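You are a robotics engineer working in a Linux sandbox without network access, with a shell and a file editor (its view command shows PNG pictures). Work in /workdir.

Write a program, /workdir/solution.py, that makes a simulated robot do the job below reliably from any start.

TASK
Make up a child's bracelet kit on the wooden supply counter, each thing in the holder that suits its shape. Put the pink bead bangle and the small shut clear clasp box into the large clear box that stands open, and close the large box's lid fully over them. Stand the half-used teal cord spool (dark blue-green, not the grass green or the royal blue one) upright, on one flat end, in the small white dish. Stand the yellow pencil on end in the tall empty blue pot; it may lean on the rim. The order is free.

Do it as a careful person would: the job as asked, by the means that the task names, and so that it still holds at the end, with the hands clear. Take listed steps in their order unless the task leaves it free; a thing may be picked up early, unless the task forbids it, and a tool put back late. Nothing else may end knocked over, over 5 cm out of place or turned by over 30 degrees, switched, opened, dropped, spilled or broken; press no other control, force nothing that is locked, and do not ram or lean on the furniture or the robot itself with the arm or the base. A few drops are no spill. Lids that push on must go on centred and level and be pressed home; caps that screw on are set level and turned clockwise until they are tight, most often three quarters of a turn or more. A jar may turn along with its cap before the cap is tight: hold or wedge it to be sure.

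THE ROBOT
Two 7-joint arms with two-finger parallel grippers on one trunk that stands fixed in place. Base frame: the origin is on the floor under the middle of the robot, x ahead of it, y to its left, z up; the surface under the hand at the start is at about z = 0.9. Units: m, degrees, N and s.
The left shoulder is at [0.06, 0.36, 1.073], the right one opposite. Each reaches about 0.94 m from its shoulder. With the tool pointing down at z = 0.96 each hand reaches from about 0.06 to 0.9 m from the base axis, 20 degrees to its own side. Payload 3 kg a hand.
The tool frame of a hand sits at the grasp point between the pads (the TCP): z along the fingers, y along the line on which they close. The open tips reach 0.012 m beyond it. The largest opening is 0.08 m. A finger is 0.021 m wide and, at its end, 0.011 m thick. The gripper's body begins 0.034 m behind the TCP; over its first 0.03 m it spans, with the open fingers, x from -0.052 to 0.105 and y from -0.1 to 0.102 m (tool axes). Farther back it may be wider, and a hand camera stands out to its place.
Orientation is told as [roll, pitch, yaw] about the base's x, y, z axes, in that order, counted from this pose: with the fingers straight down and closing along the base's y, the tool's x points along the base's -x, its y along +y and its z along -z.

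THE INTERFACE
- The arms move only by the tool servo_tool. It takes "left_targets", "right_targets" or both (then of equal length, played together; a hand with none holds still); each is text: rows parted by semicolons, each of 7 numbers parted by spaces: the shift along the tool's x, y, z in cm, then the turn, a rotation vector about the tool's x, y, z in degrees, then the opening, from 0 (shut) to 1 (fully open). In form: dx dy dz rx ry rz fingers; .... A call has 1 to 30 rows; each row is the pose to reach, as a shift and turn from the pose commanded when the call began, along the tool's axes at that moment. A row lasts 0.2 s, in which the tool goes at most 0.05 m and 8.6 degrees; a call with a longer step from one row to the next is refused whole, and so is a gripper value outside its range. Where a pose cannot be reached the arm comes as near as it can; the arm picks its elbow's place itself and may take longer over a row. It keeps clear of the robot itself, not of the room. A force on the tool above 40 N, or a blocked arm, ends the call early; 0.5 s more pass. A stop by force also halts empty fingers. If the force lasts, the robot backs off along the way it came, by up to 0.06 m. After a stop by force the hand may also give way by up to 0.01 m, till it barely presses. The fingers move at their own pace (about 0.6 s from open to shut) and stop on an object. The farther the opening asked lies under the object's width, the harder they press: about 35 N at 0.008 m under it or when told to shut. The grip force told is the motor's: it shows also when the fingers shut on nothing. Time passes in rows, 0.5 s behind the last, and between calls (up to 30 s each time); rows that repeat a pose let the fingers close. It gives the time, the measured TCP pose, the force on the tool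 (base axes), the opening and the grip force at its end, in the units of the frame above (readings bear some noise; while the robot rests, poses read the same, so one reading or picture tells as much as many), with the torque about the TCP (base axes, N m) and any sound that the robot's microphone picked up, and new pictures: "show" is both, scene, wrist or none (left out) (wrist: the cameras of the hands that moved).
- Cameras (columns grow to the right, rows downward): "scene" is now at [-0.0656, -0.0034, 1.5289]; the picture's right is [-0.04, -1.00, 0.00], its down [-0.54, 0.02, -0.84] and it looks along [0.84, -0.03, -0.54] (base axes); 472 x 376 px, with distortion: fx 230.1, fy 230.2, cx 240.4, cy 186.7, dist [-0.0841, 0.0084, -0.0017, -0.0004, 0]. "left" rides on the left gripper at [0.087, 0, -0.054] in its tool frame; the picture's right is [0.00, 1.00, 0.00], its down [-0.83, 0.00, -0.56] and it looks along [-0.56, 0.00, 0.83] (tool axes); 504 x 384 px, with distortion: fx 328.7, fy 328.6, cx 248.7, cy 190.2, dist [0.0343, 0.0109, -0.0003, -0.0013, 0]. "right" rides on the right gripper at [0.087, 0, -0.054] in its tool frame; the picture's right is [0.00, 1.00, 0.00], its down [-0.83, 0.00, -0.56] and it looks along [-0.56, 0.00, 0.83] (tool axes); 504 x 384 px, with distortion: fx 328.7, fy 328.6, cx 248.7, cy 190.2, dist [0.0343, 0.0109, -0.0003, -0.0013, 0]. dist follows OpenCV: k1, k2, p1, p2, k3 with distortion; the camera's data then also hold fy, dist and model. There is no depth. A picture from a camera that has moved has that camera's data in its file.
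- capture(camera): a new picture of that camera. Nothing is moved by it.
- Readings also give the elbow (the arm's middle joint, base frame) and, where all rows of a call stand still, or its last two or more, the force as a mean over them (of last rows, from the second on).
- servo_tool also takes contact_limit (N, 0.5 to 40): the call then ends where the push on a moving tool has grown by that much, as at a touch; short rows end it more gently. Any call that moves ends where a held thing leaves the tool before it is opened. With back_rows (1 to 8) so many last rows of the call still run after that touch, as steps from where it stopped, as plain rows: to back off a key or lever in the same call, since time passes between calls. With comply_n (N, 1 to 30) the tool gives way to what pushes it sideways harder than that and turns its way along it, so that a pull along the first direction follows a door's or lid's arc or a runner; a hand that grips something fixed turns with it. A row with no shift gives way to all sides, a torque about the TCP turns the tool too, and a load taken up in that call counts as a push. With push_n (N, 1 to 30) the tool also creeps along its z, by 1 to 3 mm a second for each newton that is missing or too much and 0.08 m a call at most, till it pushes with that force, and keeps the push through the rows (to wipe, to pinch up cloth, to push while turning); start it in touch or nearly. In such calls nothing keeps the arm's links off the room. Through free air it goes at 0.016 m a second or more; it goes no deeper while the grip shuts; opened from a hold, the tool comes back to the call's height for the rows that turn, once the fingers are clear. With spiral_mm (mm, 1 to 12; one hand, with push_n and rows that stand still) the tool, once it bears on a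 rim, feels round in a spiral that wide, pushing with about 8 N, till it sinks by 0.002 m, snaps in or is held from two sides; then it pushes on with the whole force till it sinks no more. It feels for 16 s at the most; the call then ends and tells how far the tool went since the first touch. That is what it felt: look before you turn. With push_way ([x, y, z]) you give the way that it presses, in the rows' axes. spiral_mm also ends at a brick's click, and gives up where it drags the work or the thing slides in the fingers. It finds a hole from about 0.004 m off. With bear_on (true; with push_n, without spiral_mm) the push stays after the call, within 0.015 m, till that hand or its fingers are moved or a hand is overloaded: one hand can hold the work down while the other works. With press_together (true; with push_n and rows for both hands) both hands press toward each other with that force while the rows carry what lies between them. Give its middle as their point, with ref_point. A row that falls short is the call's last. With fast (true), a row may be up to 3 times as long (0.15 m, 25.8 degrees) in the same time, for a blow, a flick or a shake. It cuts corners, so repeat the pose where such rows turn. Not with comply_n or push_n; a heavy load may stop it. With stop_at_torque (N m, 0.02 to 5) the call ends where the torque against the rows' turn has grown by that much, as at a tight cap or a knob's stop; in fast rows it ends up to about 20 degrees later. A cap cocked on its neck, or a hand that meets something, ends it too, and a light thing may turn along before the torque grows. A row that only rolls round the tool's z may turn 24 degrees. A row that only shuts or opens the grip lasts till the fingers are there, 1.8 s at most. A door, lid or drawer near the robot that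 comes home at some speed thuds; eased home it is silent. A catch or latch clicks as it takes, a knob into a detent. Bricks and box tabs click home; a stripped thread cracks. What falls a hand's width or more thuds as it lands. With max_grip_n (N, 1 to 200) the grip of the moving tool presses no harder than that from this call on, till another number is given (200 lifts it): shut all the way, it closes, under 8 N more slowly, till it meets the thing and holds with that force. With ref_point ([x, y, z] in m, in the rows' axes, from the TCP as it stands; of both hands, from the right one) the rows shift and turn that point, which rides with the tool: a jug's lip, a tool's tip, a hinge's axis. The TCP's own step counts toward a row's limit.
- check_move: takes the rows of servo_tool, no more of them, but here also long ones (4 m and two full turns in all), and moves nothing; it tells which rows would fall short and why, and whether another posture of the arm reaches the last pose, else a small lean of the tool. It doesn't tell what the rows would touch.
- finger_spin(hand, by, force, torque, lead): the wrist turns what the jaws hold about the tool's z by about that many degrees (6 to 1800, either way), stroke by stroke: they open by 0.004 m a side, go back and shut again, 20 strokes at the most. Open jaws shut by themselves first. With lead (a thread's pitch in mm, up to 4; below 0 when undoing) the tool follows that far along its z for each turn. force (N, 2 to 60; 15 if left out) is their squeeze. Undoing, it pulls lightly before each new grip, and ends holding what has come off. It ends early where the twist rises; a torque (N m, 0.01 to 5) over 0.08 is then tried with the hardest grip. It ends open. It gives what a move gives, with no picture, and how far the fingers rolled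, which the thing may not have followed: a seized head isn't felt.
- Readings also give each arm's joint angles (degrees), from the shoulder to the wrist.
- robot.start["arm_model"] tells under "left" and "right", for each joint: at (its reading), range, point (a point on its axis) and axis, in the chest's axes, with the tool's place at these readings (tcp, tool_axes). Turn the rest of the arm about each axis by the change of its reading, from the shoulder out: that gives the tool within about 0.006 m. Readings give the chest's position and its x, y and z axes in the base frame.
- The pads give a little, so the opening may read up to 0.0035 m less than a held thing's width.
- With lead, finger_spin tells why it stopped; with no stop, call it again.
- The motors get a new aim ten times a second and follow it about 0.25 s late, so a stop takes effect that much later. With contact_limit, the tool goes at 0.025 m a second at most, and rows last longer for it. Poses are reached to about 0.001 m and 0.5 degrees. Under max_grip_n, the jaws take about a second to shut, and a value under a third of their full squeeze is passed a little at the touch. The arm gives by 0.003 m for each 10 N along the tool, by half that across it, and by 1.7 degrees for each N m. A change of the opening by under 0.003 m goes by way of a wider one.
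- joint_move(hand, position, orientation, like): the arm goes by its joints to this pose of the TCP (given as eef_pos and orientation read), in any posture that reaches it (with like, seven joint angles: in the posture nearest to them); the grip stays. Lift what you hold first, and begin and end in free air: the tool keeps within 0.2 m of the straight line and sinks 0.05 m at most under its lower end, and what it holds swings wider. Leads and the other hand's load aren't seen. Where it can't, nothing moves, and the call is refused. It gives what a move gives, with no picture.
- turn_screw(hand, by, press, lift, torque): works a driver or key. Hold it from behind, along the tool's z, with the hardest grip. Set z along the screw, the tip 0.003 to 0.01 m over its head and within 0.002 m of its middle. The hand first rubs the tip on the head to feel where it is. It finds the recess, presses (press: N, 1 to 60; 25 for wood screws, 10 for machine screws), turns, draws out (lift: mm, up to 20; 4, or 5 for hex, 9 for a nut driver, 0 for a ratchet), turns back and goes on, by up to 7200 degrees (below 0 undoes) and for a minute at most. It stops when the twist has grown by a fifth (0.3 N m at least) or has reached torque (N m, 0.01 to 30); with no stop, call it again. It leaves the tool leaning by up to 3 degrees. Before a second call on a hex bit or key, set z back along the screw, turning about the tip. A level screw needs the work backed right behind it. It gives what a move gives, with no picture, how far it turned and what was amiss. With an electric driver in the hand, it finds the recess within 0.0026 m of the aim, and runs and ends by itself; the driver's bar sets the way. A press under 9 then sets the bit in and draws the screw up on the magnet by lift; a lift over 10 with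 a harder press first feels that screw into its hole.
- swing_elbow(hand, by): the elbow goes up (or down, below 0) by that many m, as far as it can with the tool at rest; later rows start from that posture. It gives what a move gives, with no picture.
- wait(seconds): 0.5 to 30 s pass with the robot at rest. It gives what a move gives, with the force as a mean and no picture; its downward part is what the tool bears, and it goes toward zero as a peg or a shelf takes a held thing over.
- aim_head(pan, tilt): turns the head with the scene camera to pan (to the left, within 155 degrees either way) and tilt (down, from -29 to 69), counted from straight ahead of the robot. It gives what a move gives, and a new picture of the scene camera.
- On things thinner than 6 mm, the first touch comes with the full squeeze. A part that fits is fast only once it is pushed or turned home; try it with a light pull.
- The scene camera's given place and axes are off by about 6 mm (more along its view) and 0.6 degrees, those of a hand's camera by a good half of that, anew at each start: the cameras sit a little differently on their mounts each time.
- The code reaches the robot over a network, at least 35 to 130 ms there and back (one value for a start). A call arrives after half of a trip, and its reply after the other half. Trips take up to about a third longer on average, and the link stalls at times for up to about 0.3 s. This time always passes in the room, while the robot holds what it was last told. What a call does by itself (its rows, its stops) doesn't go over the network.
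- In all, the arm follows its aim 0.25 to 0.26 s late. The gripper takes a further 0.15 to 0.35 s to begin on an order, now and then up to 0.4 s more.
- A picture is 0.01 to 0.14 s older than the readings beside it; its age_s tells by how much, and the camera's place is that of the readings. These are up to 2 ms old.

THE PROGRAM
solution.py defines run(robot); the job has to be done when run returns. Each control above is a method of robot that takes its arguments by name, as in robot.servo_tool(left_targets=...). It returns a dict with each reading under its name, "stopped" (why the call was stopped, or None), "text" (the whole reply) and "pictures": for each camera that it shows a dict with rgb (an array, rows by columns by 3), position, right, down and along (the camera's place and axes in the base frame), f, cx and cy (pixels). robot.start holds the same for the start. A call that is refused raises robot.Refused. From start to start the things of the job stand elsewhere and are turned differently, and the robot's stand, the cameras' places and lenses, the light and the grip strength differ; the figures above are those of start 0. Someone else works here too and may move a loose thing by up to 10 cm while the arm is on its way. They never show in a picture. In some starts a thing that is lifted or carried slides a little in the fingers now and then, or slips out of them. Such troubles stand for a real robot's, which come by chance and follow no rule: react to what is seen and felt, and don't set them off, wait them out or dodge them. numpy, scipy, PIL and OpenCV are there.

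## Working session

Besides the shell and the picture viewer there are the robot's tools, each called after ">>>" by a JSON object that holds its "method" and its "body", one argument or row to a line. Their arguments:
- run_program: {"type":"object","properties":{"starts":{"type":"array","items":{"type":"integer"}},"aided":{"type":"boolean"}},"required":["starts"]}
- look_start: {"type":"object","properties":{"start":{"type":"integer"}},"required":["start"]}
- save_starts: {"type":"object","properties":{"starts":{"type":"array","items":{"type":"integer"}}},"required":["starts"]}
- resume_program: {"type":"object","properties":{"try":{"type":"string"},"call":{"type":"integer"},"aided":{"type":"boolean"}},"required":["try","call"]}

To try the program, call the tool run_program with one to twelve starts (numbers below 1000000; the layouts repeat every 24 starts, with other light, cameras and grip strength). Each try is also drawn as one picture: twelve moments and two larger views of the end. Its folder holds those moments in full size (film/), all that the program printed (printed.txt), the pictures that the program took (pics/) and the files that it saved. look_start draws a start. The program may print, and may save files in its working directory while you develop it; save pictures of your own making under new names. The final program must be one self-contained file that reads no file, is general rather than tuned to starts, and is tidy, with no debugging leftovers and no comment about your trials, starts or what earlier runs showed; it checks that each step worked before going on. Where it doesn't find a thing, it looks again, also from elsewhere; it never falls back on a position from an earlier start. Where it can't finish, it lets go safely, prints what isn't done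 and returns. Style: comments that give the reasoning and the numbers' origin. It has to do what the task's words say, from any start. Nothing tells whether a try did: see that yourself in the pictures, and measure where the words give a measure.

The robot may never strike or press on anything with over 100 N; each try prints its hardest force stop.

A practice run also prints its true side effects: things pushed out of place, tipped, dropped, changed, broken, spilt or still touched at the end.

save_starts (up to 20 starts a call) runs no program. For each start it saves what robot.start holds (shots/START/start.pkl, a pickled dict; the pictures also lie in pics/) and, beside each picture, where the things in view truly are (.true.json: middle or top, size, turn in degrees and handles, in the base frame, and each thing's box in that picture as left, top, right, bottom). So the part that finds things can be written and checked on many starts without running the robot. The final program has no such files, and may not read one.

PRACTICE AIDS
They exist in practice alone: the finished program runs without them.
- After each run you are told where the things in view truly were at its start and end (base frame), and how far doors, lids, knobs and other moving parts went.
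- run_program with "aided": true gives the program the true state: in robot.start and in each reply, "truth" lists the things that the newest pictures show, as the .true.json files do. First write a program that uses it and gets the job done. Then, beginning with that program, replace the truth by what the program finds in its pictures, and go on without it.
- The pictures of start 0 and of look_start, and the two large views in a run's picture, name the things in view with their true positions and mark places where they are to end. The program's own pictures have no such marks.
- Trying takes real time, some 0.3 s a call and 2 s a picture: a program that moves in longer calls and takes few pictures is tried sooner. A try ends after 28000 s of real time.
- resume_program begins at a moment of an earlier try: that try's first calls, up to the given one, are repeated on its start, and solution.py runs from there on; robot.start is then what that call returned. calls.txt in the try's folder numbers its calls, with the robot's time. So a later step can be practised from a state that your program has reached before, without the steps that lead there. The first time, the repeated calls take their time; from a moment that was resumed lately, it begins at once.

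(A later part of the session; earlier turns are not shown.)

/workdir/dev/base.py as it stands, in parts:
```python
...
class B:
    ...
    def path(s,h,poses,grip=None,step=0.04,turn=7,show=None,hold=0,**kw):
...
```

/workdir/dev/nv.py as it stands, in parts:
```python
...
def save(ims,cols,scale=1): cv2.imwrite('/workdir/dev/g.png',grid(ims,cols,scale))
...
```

>>> {"method": "run_program", "body": {
  "starts": [90001,90004,90006,90009,90011,90014,90016,90019,90021,90024]
}}

```text
start 90001: the program ran to its end; ended at 374 s after 148 calls; force stops 0; side effects: none; picture: runs/058_start90001/film.png
truly, at the start (base frame, m): bead bangle middle [0.605, -0.344, 0.904], turned -53.0 degrees; card box middle [0.854, -0.135, 0.918], turned 95.0 degrees; clasp box middle [0.578, -0.201, 0.904], turned 149.0 degrees; card box lid middle [0.786, -0.142, 0.991], turned to 100.1 degrees (shut 0.0, open 170.0); half-used cord spool middle [0.567, -0.052, 0.923], turned -147.0 degrees; sorting dish middle [0.727, -0.117, 0.916], turned -3.0 degrees; pencil middle [0.496, 0.208, 0.904], turned 73.0 degrees; spare tool pot middle [0.689, 0.266, 0.955], turned -5.0 degrees; spray bottle trigger middle [0.864, -0.304, 1.125], turned to -0.0 degrees (shut 0.0, open 20.0); clasp box lid middle [0.578, -0.201, 0.912], turned to -0.0 degrees (shut 0.0, open 170.0); lobster clasp middle [0.552, -0.199, 0.903], turned 134.0 degrees; lobster clasp middle [0.558, -0.189, 0.903], turned -40.0 degrees; lobster clasp middle [0.563, -0.18, 0.903], turned 158.0 degrees; spray bottle middle [0.87, -0.34, 1.035], turned -80.0 degrees
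truly, at the end (base frame, m): card box middle [0.855, -0.135, 0.918], turned 95.0 degrees; clasp box middle [0.862, -0.089, 0.906], turned 178.0 degrees; card box lid middle [0.855, -0.135, 0.939], turned to -0.0 degrees (shut 0.0, open 170.0); half-used cord spool middle [0.73, -0.116, 0.927], turned -148.0 degrees; sorting dish middle [0.727, -0.117, 0.916], turned -3.0 degrees; pencil middle [0.644, 0.264, 0.987], turned -4.0 degrees; spare tool pot middle [0.689, 0.266, 0.955], turned -5.0 degrees
truly, parts that move: card box lid turns from 0 (shut) to 170 (open) degrees: 100.1 at the start, -0 to 124.3 on the way, -0 at the end; spray bottle trigger turns from 0 (shut) to 20 (open) degrees: -0 at the start, -0 to -0 on the way, -0 at the end; clasp box lid turns from 0 (shut) to 170 (open) degrees: -0 at the start, -0 to -0 on the way, -0 at the end; top supply unit drawer slides from 0 (shut) to 475 (open) mm: 0 at the start, 0 to 0 on the way, 0 at the end; second supply unit drawer slides from 0 (shut) to 475 (open) mm: 0 at the start, 0 to 0 on the way, 0 at the end
The kit is made up.

start 90004: the program ran to its end; ended at 361 s after 138 calls; force stops 0; side effects: none; picture: runs/058_start90004/film.png
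truly, at the start (base frame, m): bead bangle middle [0.458, -0.31, 0.904], turned -70.0 degrees; card box middle [0.678, -0.002, 0.918], turned 162.0 degrees; clasp box middle [0.666, -0.162, 0.904], turned -53.0 degrees; card box lid middle [0.656, -0.067, 0.991], turned to 100.1 degrees (shut 0.0, open 170.0); half-used cord spool middle [0.658, 0.325, 0.923], turned 98.0 degrees; sorting dish middle [0.686, 0.205, 0.916], turned -173.0 degrees; pencil middle [0.509, 0.04, 0.904], turned -102.0 degrees; spare tool pot middle [0.5, 0.333, 0.955], turned 19.0 degrees; spray bottle trigger middle [0.814, -0.304, 1.125], turned to -0.0 degrees (shut 0.0, open 20.0); bead jar lid middle [0.8, 0.21, 0.994], turned -90.0 degrees; clasp box lid middle [0.665, -0.162, 0.912], turned to -0.0 degrees (shut 0.0, open 170.0); bead jar middle [0.8, 0.21, 0.949], turned -90.0 degrees; spray bottle middle [0.82, -0.34, 1.035], turned -80.0 degrees; lobster clasp middle [0.691, -0.174, 0.903], turned -68.0 degrees; bead tub middle [0.825, 0.325, 0.92], turned -90.0 degrees
truly, at the end (base frame, m): bead bangle middle [0.651, 0.014, 0.906], turned -80.0 degrees; card box middle [0.678, -0.002, 0.918], turned 162.0 degrees; clasp box middle [0.724, -0.01, 0.906], turned 72.0 degrees; card box lid middle [0.678, -0.002, 0.939], turned to -0.0 degrees (shut 0.0, open 170.0); half-used cord spool middle [0.687, 0.204, 0.927], turned 117.0 degrees; sorting dish middle [0.686, 0.205, 0.916], turned -173.0 degrees; pencil middle [0.531, 0.299, 0.988], turned -44.0 degrees; spare tool pot middle [0.5, 0.333, 0.955], turned 19.0 degrees; microfibre cloth middle [0.557, -0.582, 0.903]
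truly, parts that move: card box lid turns from 0 (shut) to 170 (open) degrees: 100.1 at the start, -0 to 100.2 on the way, -0 at the end; spray bottle trigger turns from 0 (shut) to 20 (open) degrees: -0 at the start, -0 to -0 on the way, -0 at the end; clasp box lid turns from 0 (shut) to 170 (open) degrees: -0 at the start, -0 to -0 on the way, -0 at the end; top supply unit drawer slides from 0 (shut) to 475 (open) mm: 0 at the start, 0 to 0 on the way, 0 at the end; second supply unit drawer slides from 0 (shut) to 475 (open) mm: 0 at the start, 0 to 0 on the way, 0 at the end
The kit is made up.

start 90006: the program ran to its end; ended at 357 s after 150 calls; force stops 0; side effects: none; picture: runs/058_start90006/film.png
truly, at the start (base frame, m): bead bangle middle [0.712, -0.344, 0.904], turned -178.0 degrees; card box middle [0.728, -0.022, 0.918], turned -179.0 degrees; clasp box middle [0.592, -0.345, 0.904], turned -164.0 degrees; card box lid middle [0.729, -0.091, 0.991], turned to 100.1 degrees (shut 0.0, open 170.0); half-used cord spool middle [0.691, 0.172, 0.923], turned 61.0 degrees; sorting dish middle [0.862, 0.078, 0.916], turned -96.0 degrees; pencil middle [0.572, 0.141, 0.904], turned 134.0 degrees; spare tool pot middle [0.745, 0.299, 0.955], turned -168.0 degrees
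truly, at the end (base frame, m): bead bangle middle [0.698, -0.011, 0.906], turned 89.0 degrees; card box middle [0.728, -0.022, 0.918], turned -179.0 degrees; clasp box middle [0.773, -0.016, 0.906], turned 91.0 degrees; card box lid middle [0.728, -0.022, 0.939], turned to -0.0 degrees (shut 0.0, open 170.0); half-used cord spool middle [0.86, 0.077, 0.927], turned 32.0 degrees; sorting dish middle [0.862, 0.078, 0.916], turned -96.0 degrees; pencil middle [0.699, 0.3, 0.988], turned -180.0 degrees; spare tool pot middle [0.745, 0.299, 0.955], turned -168.0 degrees
truly, parts that move: card box lid turns from 0 (shut) to 170 (open) degrees: 100.1 at the start, -0 to 100.2 on the way, -0 at the end; clasp box lid turns from 0 (shut) to 170 (open) degrees: -0 at the start, -0 to -0 on the way, -0 at the end; spray bottle trigger turns from 0 (shut) to 20 (open) degrees: -0 at the start, -0 to -0 on the way, -0 at the end; top supply unit drawer slides from 0 (shut) to 475 (open) mm: 0 at the start, 0 to 0 on the way, 0 at the end; second supply unit drawer slides from 0 (shut) to 475 (open) mm: 0 at the start, 0 to 0 on the way, 0 at the end
The kit is made up.

start 90009: the program ran to its end; ended at 445 s after 167 calls; force stops 0; side effects: none; picture: runs/058_start90009/film.png
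truly, at the start (base frame, m): bead bangle middle [0.558, -0.269, 0.904], turned 37.0 degrees; card box middle [0.738, -0.321, 0.918], turned 92.0 degrees; clasp box middle [0.894, -0.575, 0.904], turned -81.0 degrees; card box lid middle [0.67, -0.323, 0.991], turned to 100.1 degrees (shut 0.0, open 170.0); half-used cord spool middle [0.717, -0.002, 0.923], turned 66.0 degrees; sorting dish middle [0.927, -0.184, 0.916], turned 178.0 degrees; pencil middle [0.569, 0.13, 0.904], turned 89.0 degrees; spare tool pot middle [0.685, 0.203, 0.955], turned -72.0 degrees; microfibre cloth middle [0.657, -0.582, 0.903]
truly, at the end (base frame, m): bead bangle middle [0.747, -0.353, 0.906], turned 2.0 degrees; card box middle [0.738, -0.321, 0.918], turned 92.0 degrees; clasp box middle [0.746, -0.277, 0.906], turned -178.0 degrees; card box lid middle [0.738, -0.321, 0.939], turned to -0.0 degrees (shut 0.0, open 170.0); half-used cord spool middle [0.927, -0.186, 0.927], turned 56.0 degrees; sorting dish middle [0.927, -0.184, 0.916], turned 178.0 degrees; pencil middle [0.639, 0.202, 0.987], turned 0.0 degrees; spare tool pot middle [0.685, 0.203, 0.955], turned -72.0 degrees
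truly, parts that move: card box lid turns from 0 (shut) to 170 (open) degrees: 100.1 at the start, -0 to 100.2 on the way, -0 at the end; spray bottle trigger turns from 0 (shut) to 20 (open) degrees: -0 at the start, -0 to -0 on the way, -0 at the end; clasp box lid turns from 0 (shut) to 170 (open) degrees: -0 at the start, -0 to 0.1 on the way, -0 at the end; top supply unit drawer slides from 0 (shut) to 475 (open) mm: 0 at the start, 0 to 0 on the way, 0 at the end; second supply unit drawer slides from 0 (shut) to 475 (open) mm: 0 at the start, 0 to 0 on the way, 0 at the end
The kit is made up.

start 90011: the program ran to its end; ended at 375 s after 156 calls; force stops 0; side effects: none; picture: runs/058_start90011/film.png
truly, at the start (base frame, m): bead bangle middle [0.677, -0.34, 0.904], turned -106.0 degrees; card box middle [0.799, -0.134, 0.918], turned -89.0 degrees; clasp box middle [0.694, -0.214, 0.904], turned -60.0 degrees; card box lid middle [0.867, -0.133, 0.991], turned to 100.1 degrees (shut 0.0, open 170.0); half-used cord spool middle [0.613, 0.091, 0.923], turned -95.0 degrees; sorting dish middle [0.856, 0.054, 0.916], turned 179.0 degrees; pencil middle [0.541, 0.228, 0.904], turned 83.0 degrees; spare tool pot middle [0.688, 0.236, 0.955], turned -9.0 degrees
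truly, at the end (base frame, m): bead bangle middle [0.788, -0.166, 0.906], turned -104.0 degrees; card box middle [0.798, -0.134, 0.918], turned -90.0 degrees; clasp box middle [0.79, -0.089, 0.906], turned 0.0 degrees; card box lid middle [0.798, -0.134, 0.939], turned to -0.0 degrees (shut 0.0, open 170.0); half-used cord spool middle [0.857, 0.054, 0.927], turned -128.0 degrees; sorting dish middle [0.856, 0.054, 0.916], turned 179.0 degrees; pencil middle [0.642, 0.236, 0.988], turned -3.0 degrees; spare tool pot middle [0.688, 0.236, 0.955], turned -9.0 degrees
truly, parts that move: card box lid turns from 0 (shut) to 170 (open) degrees: 100.1 at the start, -0 to 100.2 on the way, -0 at the end; spray bottle trigger turns from 0 (shut) to 20 (open) degrees: -0 at the start, -0 to -0 on the way, -0 at the end; clasp box lid turns from 0 (shut) to 170 (open) degrees: -0 at the start, -0 to -0 on the way, -0 at the end; top supply unit drawer slides from 0 (shut) to 475 (open) mm: 0 at the start, 0 to 0 on the way, 0 at the end; second supply unit drawer slides from 0 (shut) to 475 (open) mm: 0 at the start, 0 to 0 on the way, 0 at the end
The kit is made up.

start 90014: the program ran to its end; ended at 332 s after 137 calls; force stops 0; side effects: none; picture: runs/058_start90014/film.png
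truly, at the start (base frame, m): bead bangle middle [0.693, -0.423, 0.904], turned 10.0 degrees; card box middle [0.627, -0.069, 0.918], turned -178.0 degrees; clasp box middle [0.602, -0.33, 0.904], turned -97.0 degrees; card box lid middle [0.63, -0.138, 0.991], turned to 100.1 degrees (shut 0.0, open 170.0); half-used cord spool middle [0.714, 0.15, 0.923], turned -32.0 degrees; sorting dish middle [0.807, 0.028, 0.916], turned -1.0 degrees; pencil middle [0.524, 0.171, 0.904], turned -78.0 degrees; spare tool pot middle [0.733, 0.335, 0.955], turned 18.0 degrees; bead jar lid middle [0.85, 0.21, 0.994], turned -90.0 degrees; clasp box lid middle [0.601, -0.33, 0.912], turned to -0.0 degrees (shut 0.0, open 170.0); lobster clasp middle [0.588, -0.352, 0.903], turned -89.0 degrees; lobster clasp middle [0.599, -0.353, 0.903], turned 75.0 degrees; lobster clasp middle [0.61, -0.355, 0.903], turned -112.0 degrees; spray bottle trigger middle [0.864, -0.304, 1.125], turned to -0.0 degrees (shut 0.0, open 20.0); bead jar middle [0.85, 0.21, 0.949], turned -90.0 degrees
truly, at the end (base frame, m): bead bangle middle [0.596, -0.058, 0.906], turned -73.0 degrees; card box middle [0.627, -0.068, 0.918], turned -178.0 degrees; clasp box middle [0.675, -0.06, 0.906], turned -88.0 degrees; card box lid middle [0.627, -0.068, 0.939], turned to -0.0 degrees (shut 0.0, open 170.0); half-used cord spool middle [0.809, 0.027, 0.927], turned -73.0 degrees; sorting dish middle [0.807, 0.028, 0.916], turned -1.0 degrees; pencil middle [0.687, 0.331, 0.988], turned 178.0 degrees; spare tool pot middle [0.733, 0.335, 0.955], turned 18.0 degrees
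truly, parts that move: card box lid turns from 0 (shut) to 170 (open) degrees: 100.1 at the start, -0 to 100.2 on the way, -0 at the end; clasp box lid turns from 0 (shut) to 170 (open) degrees: -0 at the start, -0 to -0 on the way, -0 at the end; spray bottle trigger turns from 0 (shut) to 20 (open) degrees: -0 at the start, -0 to -0 on the way, -0 at the end; top supply unit drawer slides from 0 (shut) to 475 (open) mm: 0 at the start, 0 to 0 on the way, 0 at the end; second supply unit drawer slides from 0 (shut) to 475 (open) mm: 0 at the start, 0 to 0 on the way, 0 at the end; dial turns from 0 (shut) to 355 (open) degrees: 0 at the start, 0 to 0 on the way, 0 at the end
The kit is made up.

start 90016: the program ran to its end; ended at 325 s after 135 calls; force stops 0; side effects: none; picture: runs/058_start90016/film.png
truly, at the start (base frame, m): bead bangle middle [0.577, -0.389, 0.904], turned 52.0 degrees; card box middle [0.587, -0.091, 0.918], turned -7.0 degrees; clasp box middle [0.796, -0.346, 0.904], turned 119.0 degrees; card box lid middle [0.595, -0.022, 0.991], turned to 100.1 degrees (shut 0.0, open 170.0); half-used cord spool middle [0.843, 0.126, 0.923], turned 4.0 degrees; sorting dish middle [0.798, -0.078, 0.916], turned -60.0 degrees; pencil middle [0.55, 0.096, 0.904], turned 111.0 degrees; spare tool pot middle [0.619, 0.292, 0.955], turned -153.0 degrees
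truly, at the end (base frame, m): bead bangle middle [0.556, -0.096, 0.906], turned 42.0 degrees; card box middle [0.588, -0.09, 0.918], turned -7.0 degrees; clasp box middle [0.634, -0.102, 0.906], turned -97.0 degrees; card box lid middle [0.588, -0.09, 0.939], turned to -0.0 degrees (shut 0.0, open 170.0); half-used cord spool middle [0.799, -0.08, 0.927], turned -26.0 degrees; sorting dish middle [0.798, -0.078, 0.916], turned -60.0 degrees; pencil middle [0.573, 0.292, 0.987], turned -1.0 degrees; spare tool pot middle [0.619, 0.292, 0.955], turned -153.0 degrees
truly, parts that move: card box lid turns from 0 (shut) to 170 (open) degrees: 100.1 at the start, -0 to 100.2 on the way, -0 at the end; spray bottle trigger turns from 0 (shut) to 20 (open) degrees: -0 at the start, -0 to -0 on the way, -0 at the end; clasp box lid turns from 0 (shut) to 170 (open) degrees: -0 at the start, -0 to -0 on the way, -0 at the end; top supply unit drawer slides from 0 (shut) to 475 (open) mm: 0 at the start, 0 to 0 on the way, 0 at the end; second supply unit drawer slides from 0 (shut) to 475 (open) mm: 0 at the start, 0 to 0 on the way, 0 at the end; supply cupboard door turns from 0 (shut) to 108 (open) degrees: 0 at the start, 0 to 0 on the way, 0 at the end
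The kit is made up.

start 90019: the program ran to its end; ended at 334 s after 136 calls; force stops 0; side effects: none; picture: runs/058_start90019/film.png
truly, at the start (base frame, m): bead bangle middle [0.542, -0.468, 0.904], turned -67.0 degrees; card box middle [0.574, -0.262, 0.918], turned -109.0 degrees; clasp box middle [0.721, -0.368, 0.904], turned -178.0 degrees; card box lid middle [0.639, -0.285, 0.991], turned to 100.1 degrees (shut 0.0, open 170.0); half-used cord spool middle [0.824, 0.072, 0.923], turned -63.0 degrees; sorting dish middle [0.721, -0.088, 0.916], turned 54.0 degrees; pencil middle [0.495, 0.104, 0.904], turned -97.0 degrees; spare tool pot middle [0.605, 0.25, 0.955], turned 88.0 degrees; bead jar lid middle [0.85, 0.16, 0.994], turned -90.0 degrees; clasp box lid middle [0.721, -0.367, 0.912], turned to -0.0 degrees (shut 0.0, open 170.0); spray bottle trigger middle [0.864, -0.354, 1.125], turned to -0.0 degrees (shut 0.0, open 20.0)
truly, at the end (base frame, m): bead bangle middle [0.553, -0.288, 0.906], turned -17.0 degrees; card box middle [0.574, -0.262, 0.918], turned -109.0 degrees; clasp box middle [0.582, -0.215, 0.906], turned -20.0 degrees; card box lid middle [0.574, -0.262, 0.939], turned to -0.0 degrees (shut 0.0, open 170.0); half-used cord spool middle [0.724, -0.088, 0.927], turned -81.0 degrees; sorting dish middle [0.721, -0.088, 0.916], turned 54.0 degrees; pencil middle [0.558, 0.247, 0.988], turned 179.0 degrees; spare tool pot middle [0.605, 0.25, 0.955], turned 88.0 degrees
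truly, parts that move: card box lid turns from 0 (shut) to 170 (open) degrees: 100.1 at the start, -0 to 100.2 on the way, -0 at the end; clasp box lid turns from 0 (shut) to 170 (open) degrees: -0 at the start, -0 to -0 on the way, -0 at the end; spray bottle trigger turns from 0 (shut) to 20 (open) degrees: -0 at the start, -0 to -0 on the way, -0 at the end; top supply unit drawer slides from 0 (shut) to 475 (open) mm: 0 at the start, 0 to 0 on the way, 0 at the end; supply cupboard door turns from 0 (shut) to 108 (open) degrees: 0 at the start, 0 to 0 on the way, 0 at the end; second supply unit drawer slides from 0 (shut) to 475 (open) mm: 0 at the start, 0 to 0 on the way, 0 at the end
The kit is made up.

start 90021: the program ran to its end; ended at 333 s after 137 calls; force stops 0; side effects: none; picture: runs/058_start90021/film.png
truly, at the start (base frame, m): bead bangle middle [0.514, -0.272, 0.904], turned 49.0 degrees; card box middle [0.72, -0.118, 0.918], turned 98.0 degrees; clasp box middle [0.641, -0.295, 0.904], turned -24.0 degrees; card box lid middle [0.652, -0.128, 0.991], turned to 100.1 degrees (shut 0.0, open 170.0); half-used cord spool middle [0.84, 0.025, 0.923], turned 94.0 degrees; sorting dish middle [0.733, 0.166, 0.916], turned 18.0 degrees; pencil middle [0.533, 0.049, 0.904], turned -55.0 degrees; spare tool pot middle [0.624, 0.319, 0.955], turned -16.0 degrees; clasp box lid middle [0.641, -0.295, 0.912], turned to -0.0 degrees (shut 0.0, open 170.0); lobster clasp middle [0.658, -0.315, 0.903], turned -17.0 degrees; lobster clasp middle [0.662, -0.304, 0.903], turned 148.0 degrees; lobster clasp middle [0.667, -0.295, 0.903], turned -37.0 degrees; spray bottle trigger middle [0.864, -0.304, 1.125], turned to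 -0.0 degrees (shut 0.0, open 20.0); bead jar lid middle [0.85, 0.21, 0.994], turned -90.0 degrees; spray bottle middle [0.87, -0.34, 1.035], turned -80.0 degrees; microfibre cloth middle [0.607, -0.582, 0.903]
truly, at the end (base frame, m): bead bangle middle [0.733, -0.146, 0.906], turned 53.0 degrees; card box middle [0.721, -0.118, 0.918], turned 98.0 degrees; clasp box middle [0.723, -0.069, 0.906], turned 8.0 degrees; card box lid middle [0.72, -0.118, 0.939], turned to -0.0 degrees (shut 0.0, open 170.0); half-used cord spool middle [0.735, 0.167, 0.927], turned 144.0 degrees; sorting dish middle [0.733, 0.166, 0.916], turned 18.0 degrees; pencil middle [0.578, 0.32, 0.988], turned 179.0 degrees; spare tool pot middle [0.624, 0.319, 0.955], turned -16.0 degrees
truly, parts that move: card box lid turns from 0 (shut) to 170 (open) degrees: 100.1 at the start, -0 to 100.2 on the way, -0 at the end; clasp box lid turns from 0 (shut) to 170 (open) degrees: -0 at the start, -0 to -0 on the way, -0 at the end; spray bottle trigger turns from 0 (shut) to 20 (open) degrees: -0 at the start, -0 to -0 on the way, -0 at the end; top supply unit drawer slides from 0 (shut) to 475 (open) mm: 0 at the start, 0 to 0 on the way, 0 at the end; second supply unit drawer slides from 0 (shut) to 475 (open) mm: 0 at the start, 0 to 0 on the way, 0 at the end
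The kit is made up.

start 90024: the program ran to its end; ended at 427 s after 171 calls; force stops 0; side effects: none; picture: runs/058_start90024/film.png
truly, at the start (base frame, m): bead bangle middle [0.449, -0.299, 0.904], turned 1.0 degrees; card box middle [0.612, -0.178, 0.918], turned -170.0 degrees; clasp box middle [0.49, -0.419, 0.904], turned -37.0 degrees; card box lid middle [0.623, -0.245, 0.991], turned to 100.1 degrees (shut 0.0, open 170.0); half-used cord spool middle [0.613, 0.183, 0.923], turned 7.0 degrees; sorting dish middle [0.768, -0.035, 0.916], turned -143.0 degrees; pencil middle [0.507, 0.142, 0.904], turned 77.0 degrees; spare tool pot middle [0.61, 0.291, 0.955], turned -81.0 degrees; spray bottle trigger middle [0.814, -0.304, 1.125], turned to -0.0 degrees (shut 0.0, open 20.0); clasp box lid middle [0.49, -0.419, 0.912], turned to -0.0 degrees (shut 0.0, open 170.0); lobster clasp middle [0.516, -0.424, 0.903], turned -50.0 degrees; lobster clasp middle [0.509, -0.433, 0.903], turned 135.0 degrees; lobster clasp middle [0.503, -0.443, 0.903], turned -28.0 degrees; bead jar lid middle [0.8, 0.21, 0.994], turned -90.0 degrees; spray bottle middle [0.82, -0.34, 1.035], turned -80.0 degrees; bead jar middle [0.8, 0.21, 0.949], turned -90.0 degrees
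truly, at the end (base frame, m): bead bangle middle [0.577, -0.173, 0.906], turned -115.0 degrees; card box middle [0.612, -0.178, 0.918], turned -171.0 degrees; clasp box middle [0.655, -0.161, 0.906], turned -81.0 degrees; card box lid middle [0.612, -0.178, 0.939], turned to -0.0 degrees (shut 0.0, open 170.0); half-used cord spool middle [0.768, -0.036, 0.927], turned -5.0 degrees; sorting dish middle [0.768, -0.035, 0.916], turned -143.0 degrees; pencil middle [0.563, 0.289, 0.988], turned 2.0 degrees; spare tool pot middle [0.61, 0.291, 0.955], turned -81.0 degrees; microfibre cloth middle [0.557, -0.582, 0.903]
truly, parts that move: card box lid turns from 0 (shut) to 170 (open) degrees: 100.1 at the start, -0 to 100.2 on the way, -0 at the end; spray bottle trigger turns from 0 (shut) to 20 (open) degrees: -0 at the start, -0 to -0 on the way, -0 at the end; clasp box lid turns from 0 (shut) to 170 (open) degrees: -0 at the start, -0 to -0 on the way, -0 at the end; top supply unit drawer slides from 0 (shut) to 475 (open) mm: 0 at the start, 0 to 0 on the way, 0 at the end; second supply unit drawer slides from 0 (shut) to 475 (open) mm: 0 at the start, 0 to 0 on the way, 0 at the end
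The bangle slipped out of the fingers.
The pencil slipped out of the fingers.
The kit is made up.
```

```bash
cd /workdir; python3 -c "
from PIL import Image, ImageDraw
import glob,os
fs=sorted(glob.glob('runs/058_start90001/pics/*_right.png'))[-9:]
W,H=504,384
o=Image.new('RGB',(W*3,H*3))
for i,f in enumerate(fs):
    im=Image.open(f); ImageDraw.Draw(im).text((4,4),os.path.basename(f),fill=(255,0,0))
    o.paste(im,((i%3)*W,(i//3)*H))
o.save('/tmp/m90001.png')
"; grep -c slipped runs/058_*/printed.txt; cmp solution.py old/clean_050.py && echo same
```

```text
runs/058_start90001/printed.txt:0
runs/058_start90004/printed.txt:0
runs/058_start90006/printed.txt:0
runs/058_start90009/printed.txt:0
runs/058_start90011/printed.txt:0
runs/058_start90014/printed.txt:0
runs/058_start90016/printed.txt:0
runs/058_start90019/printed.txt:0
runs/058_start90021/printed.txt:0
runs/058_start90024/printed.txt:2
same
```

View /tmp/m90001.png

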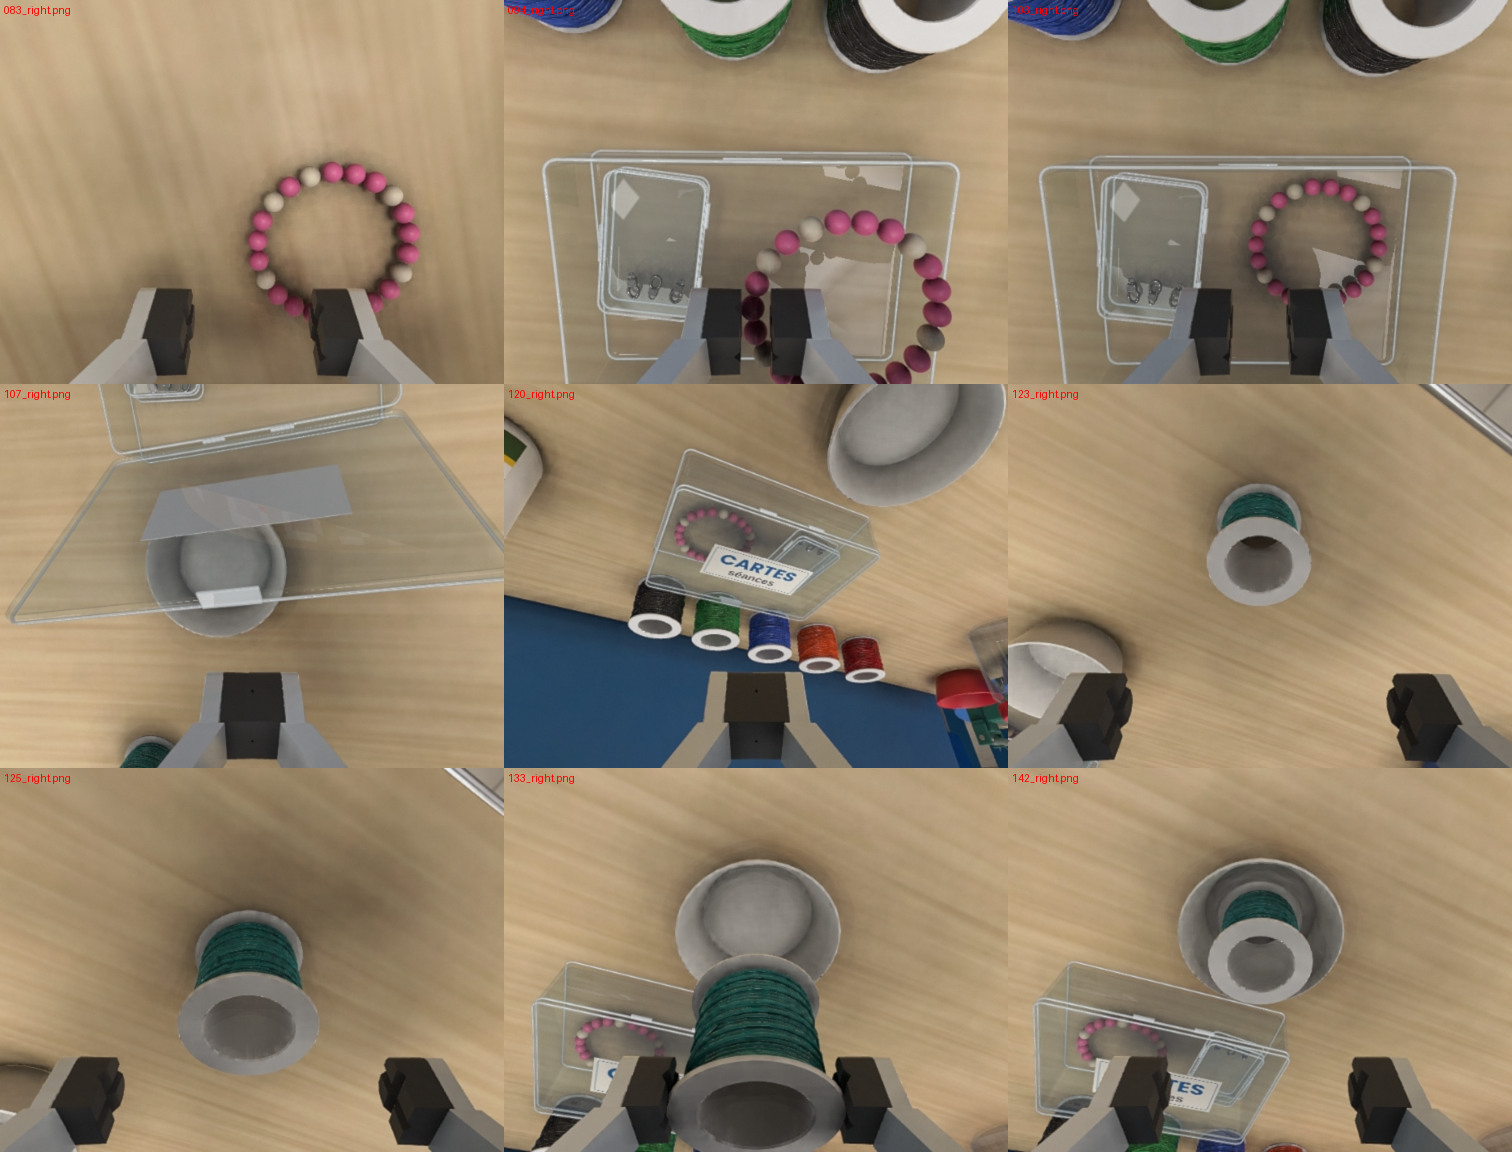

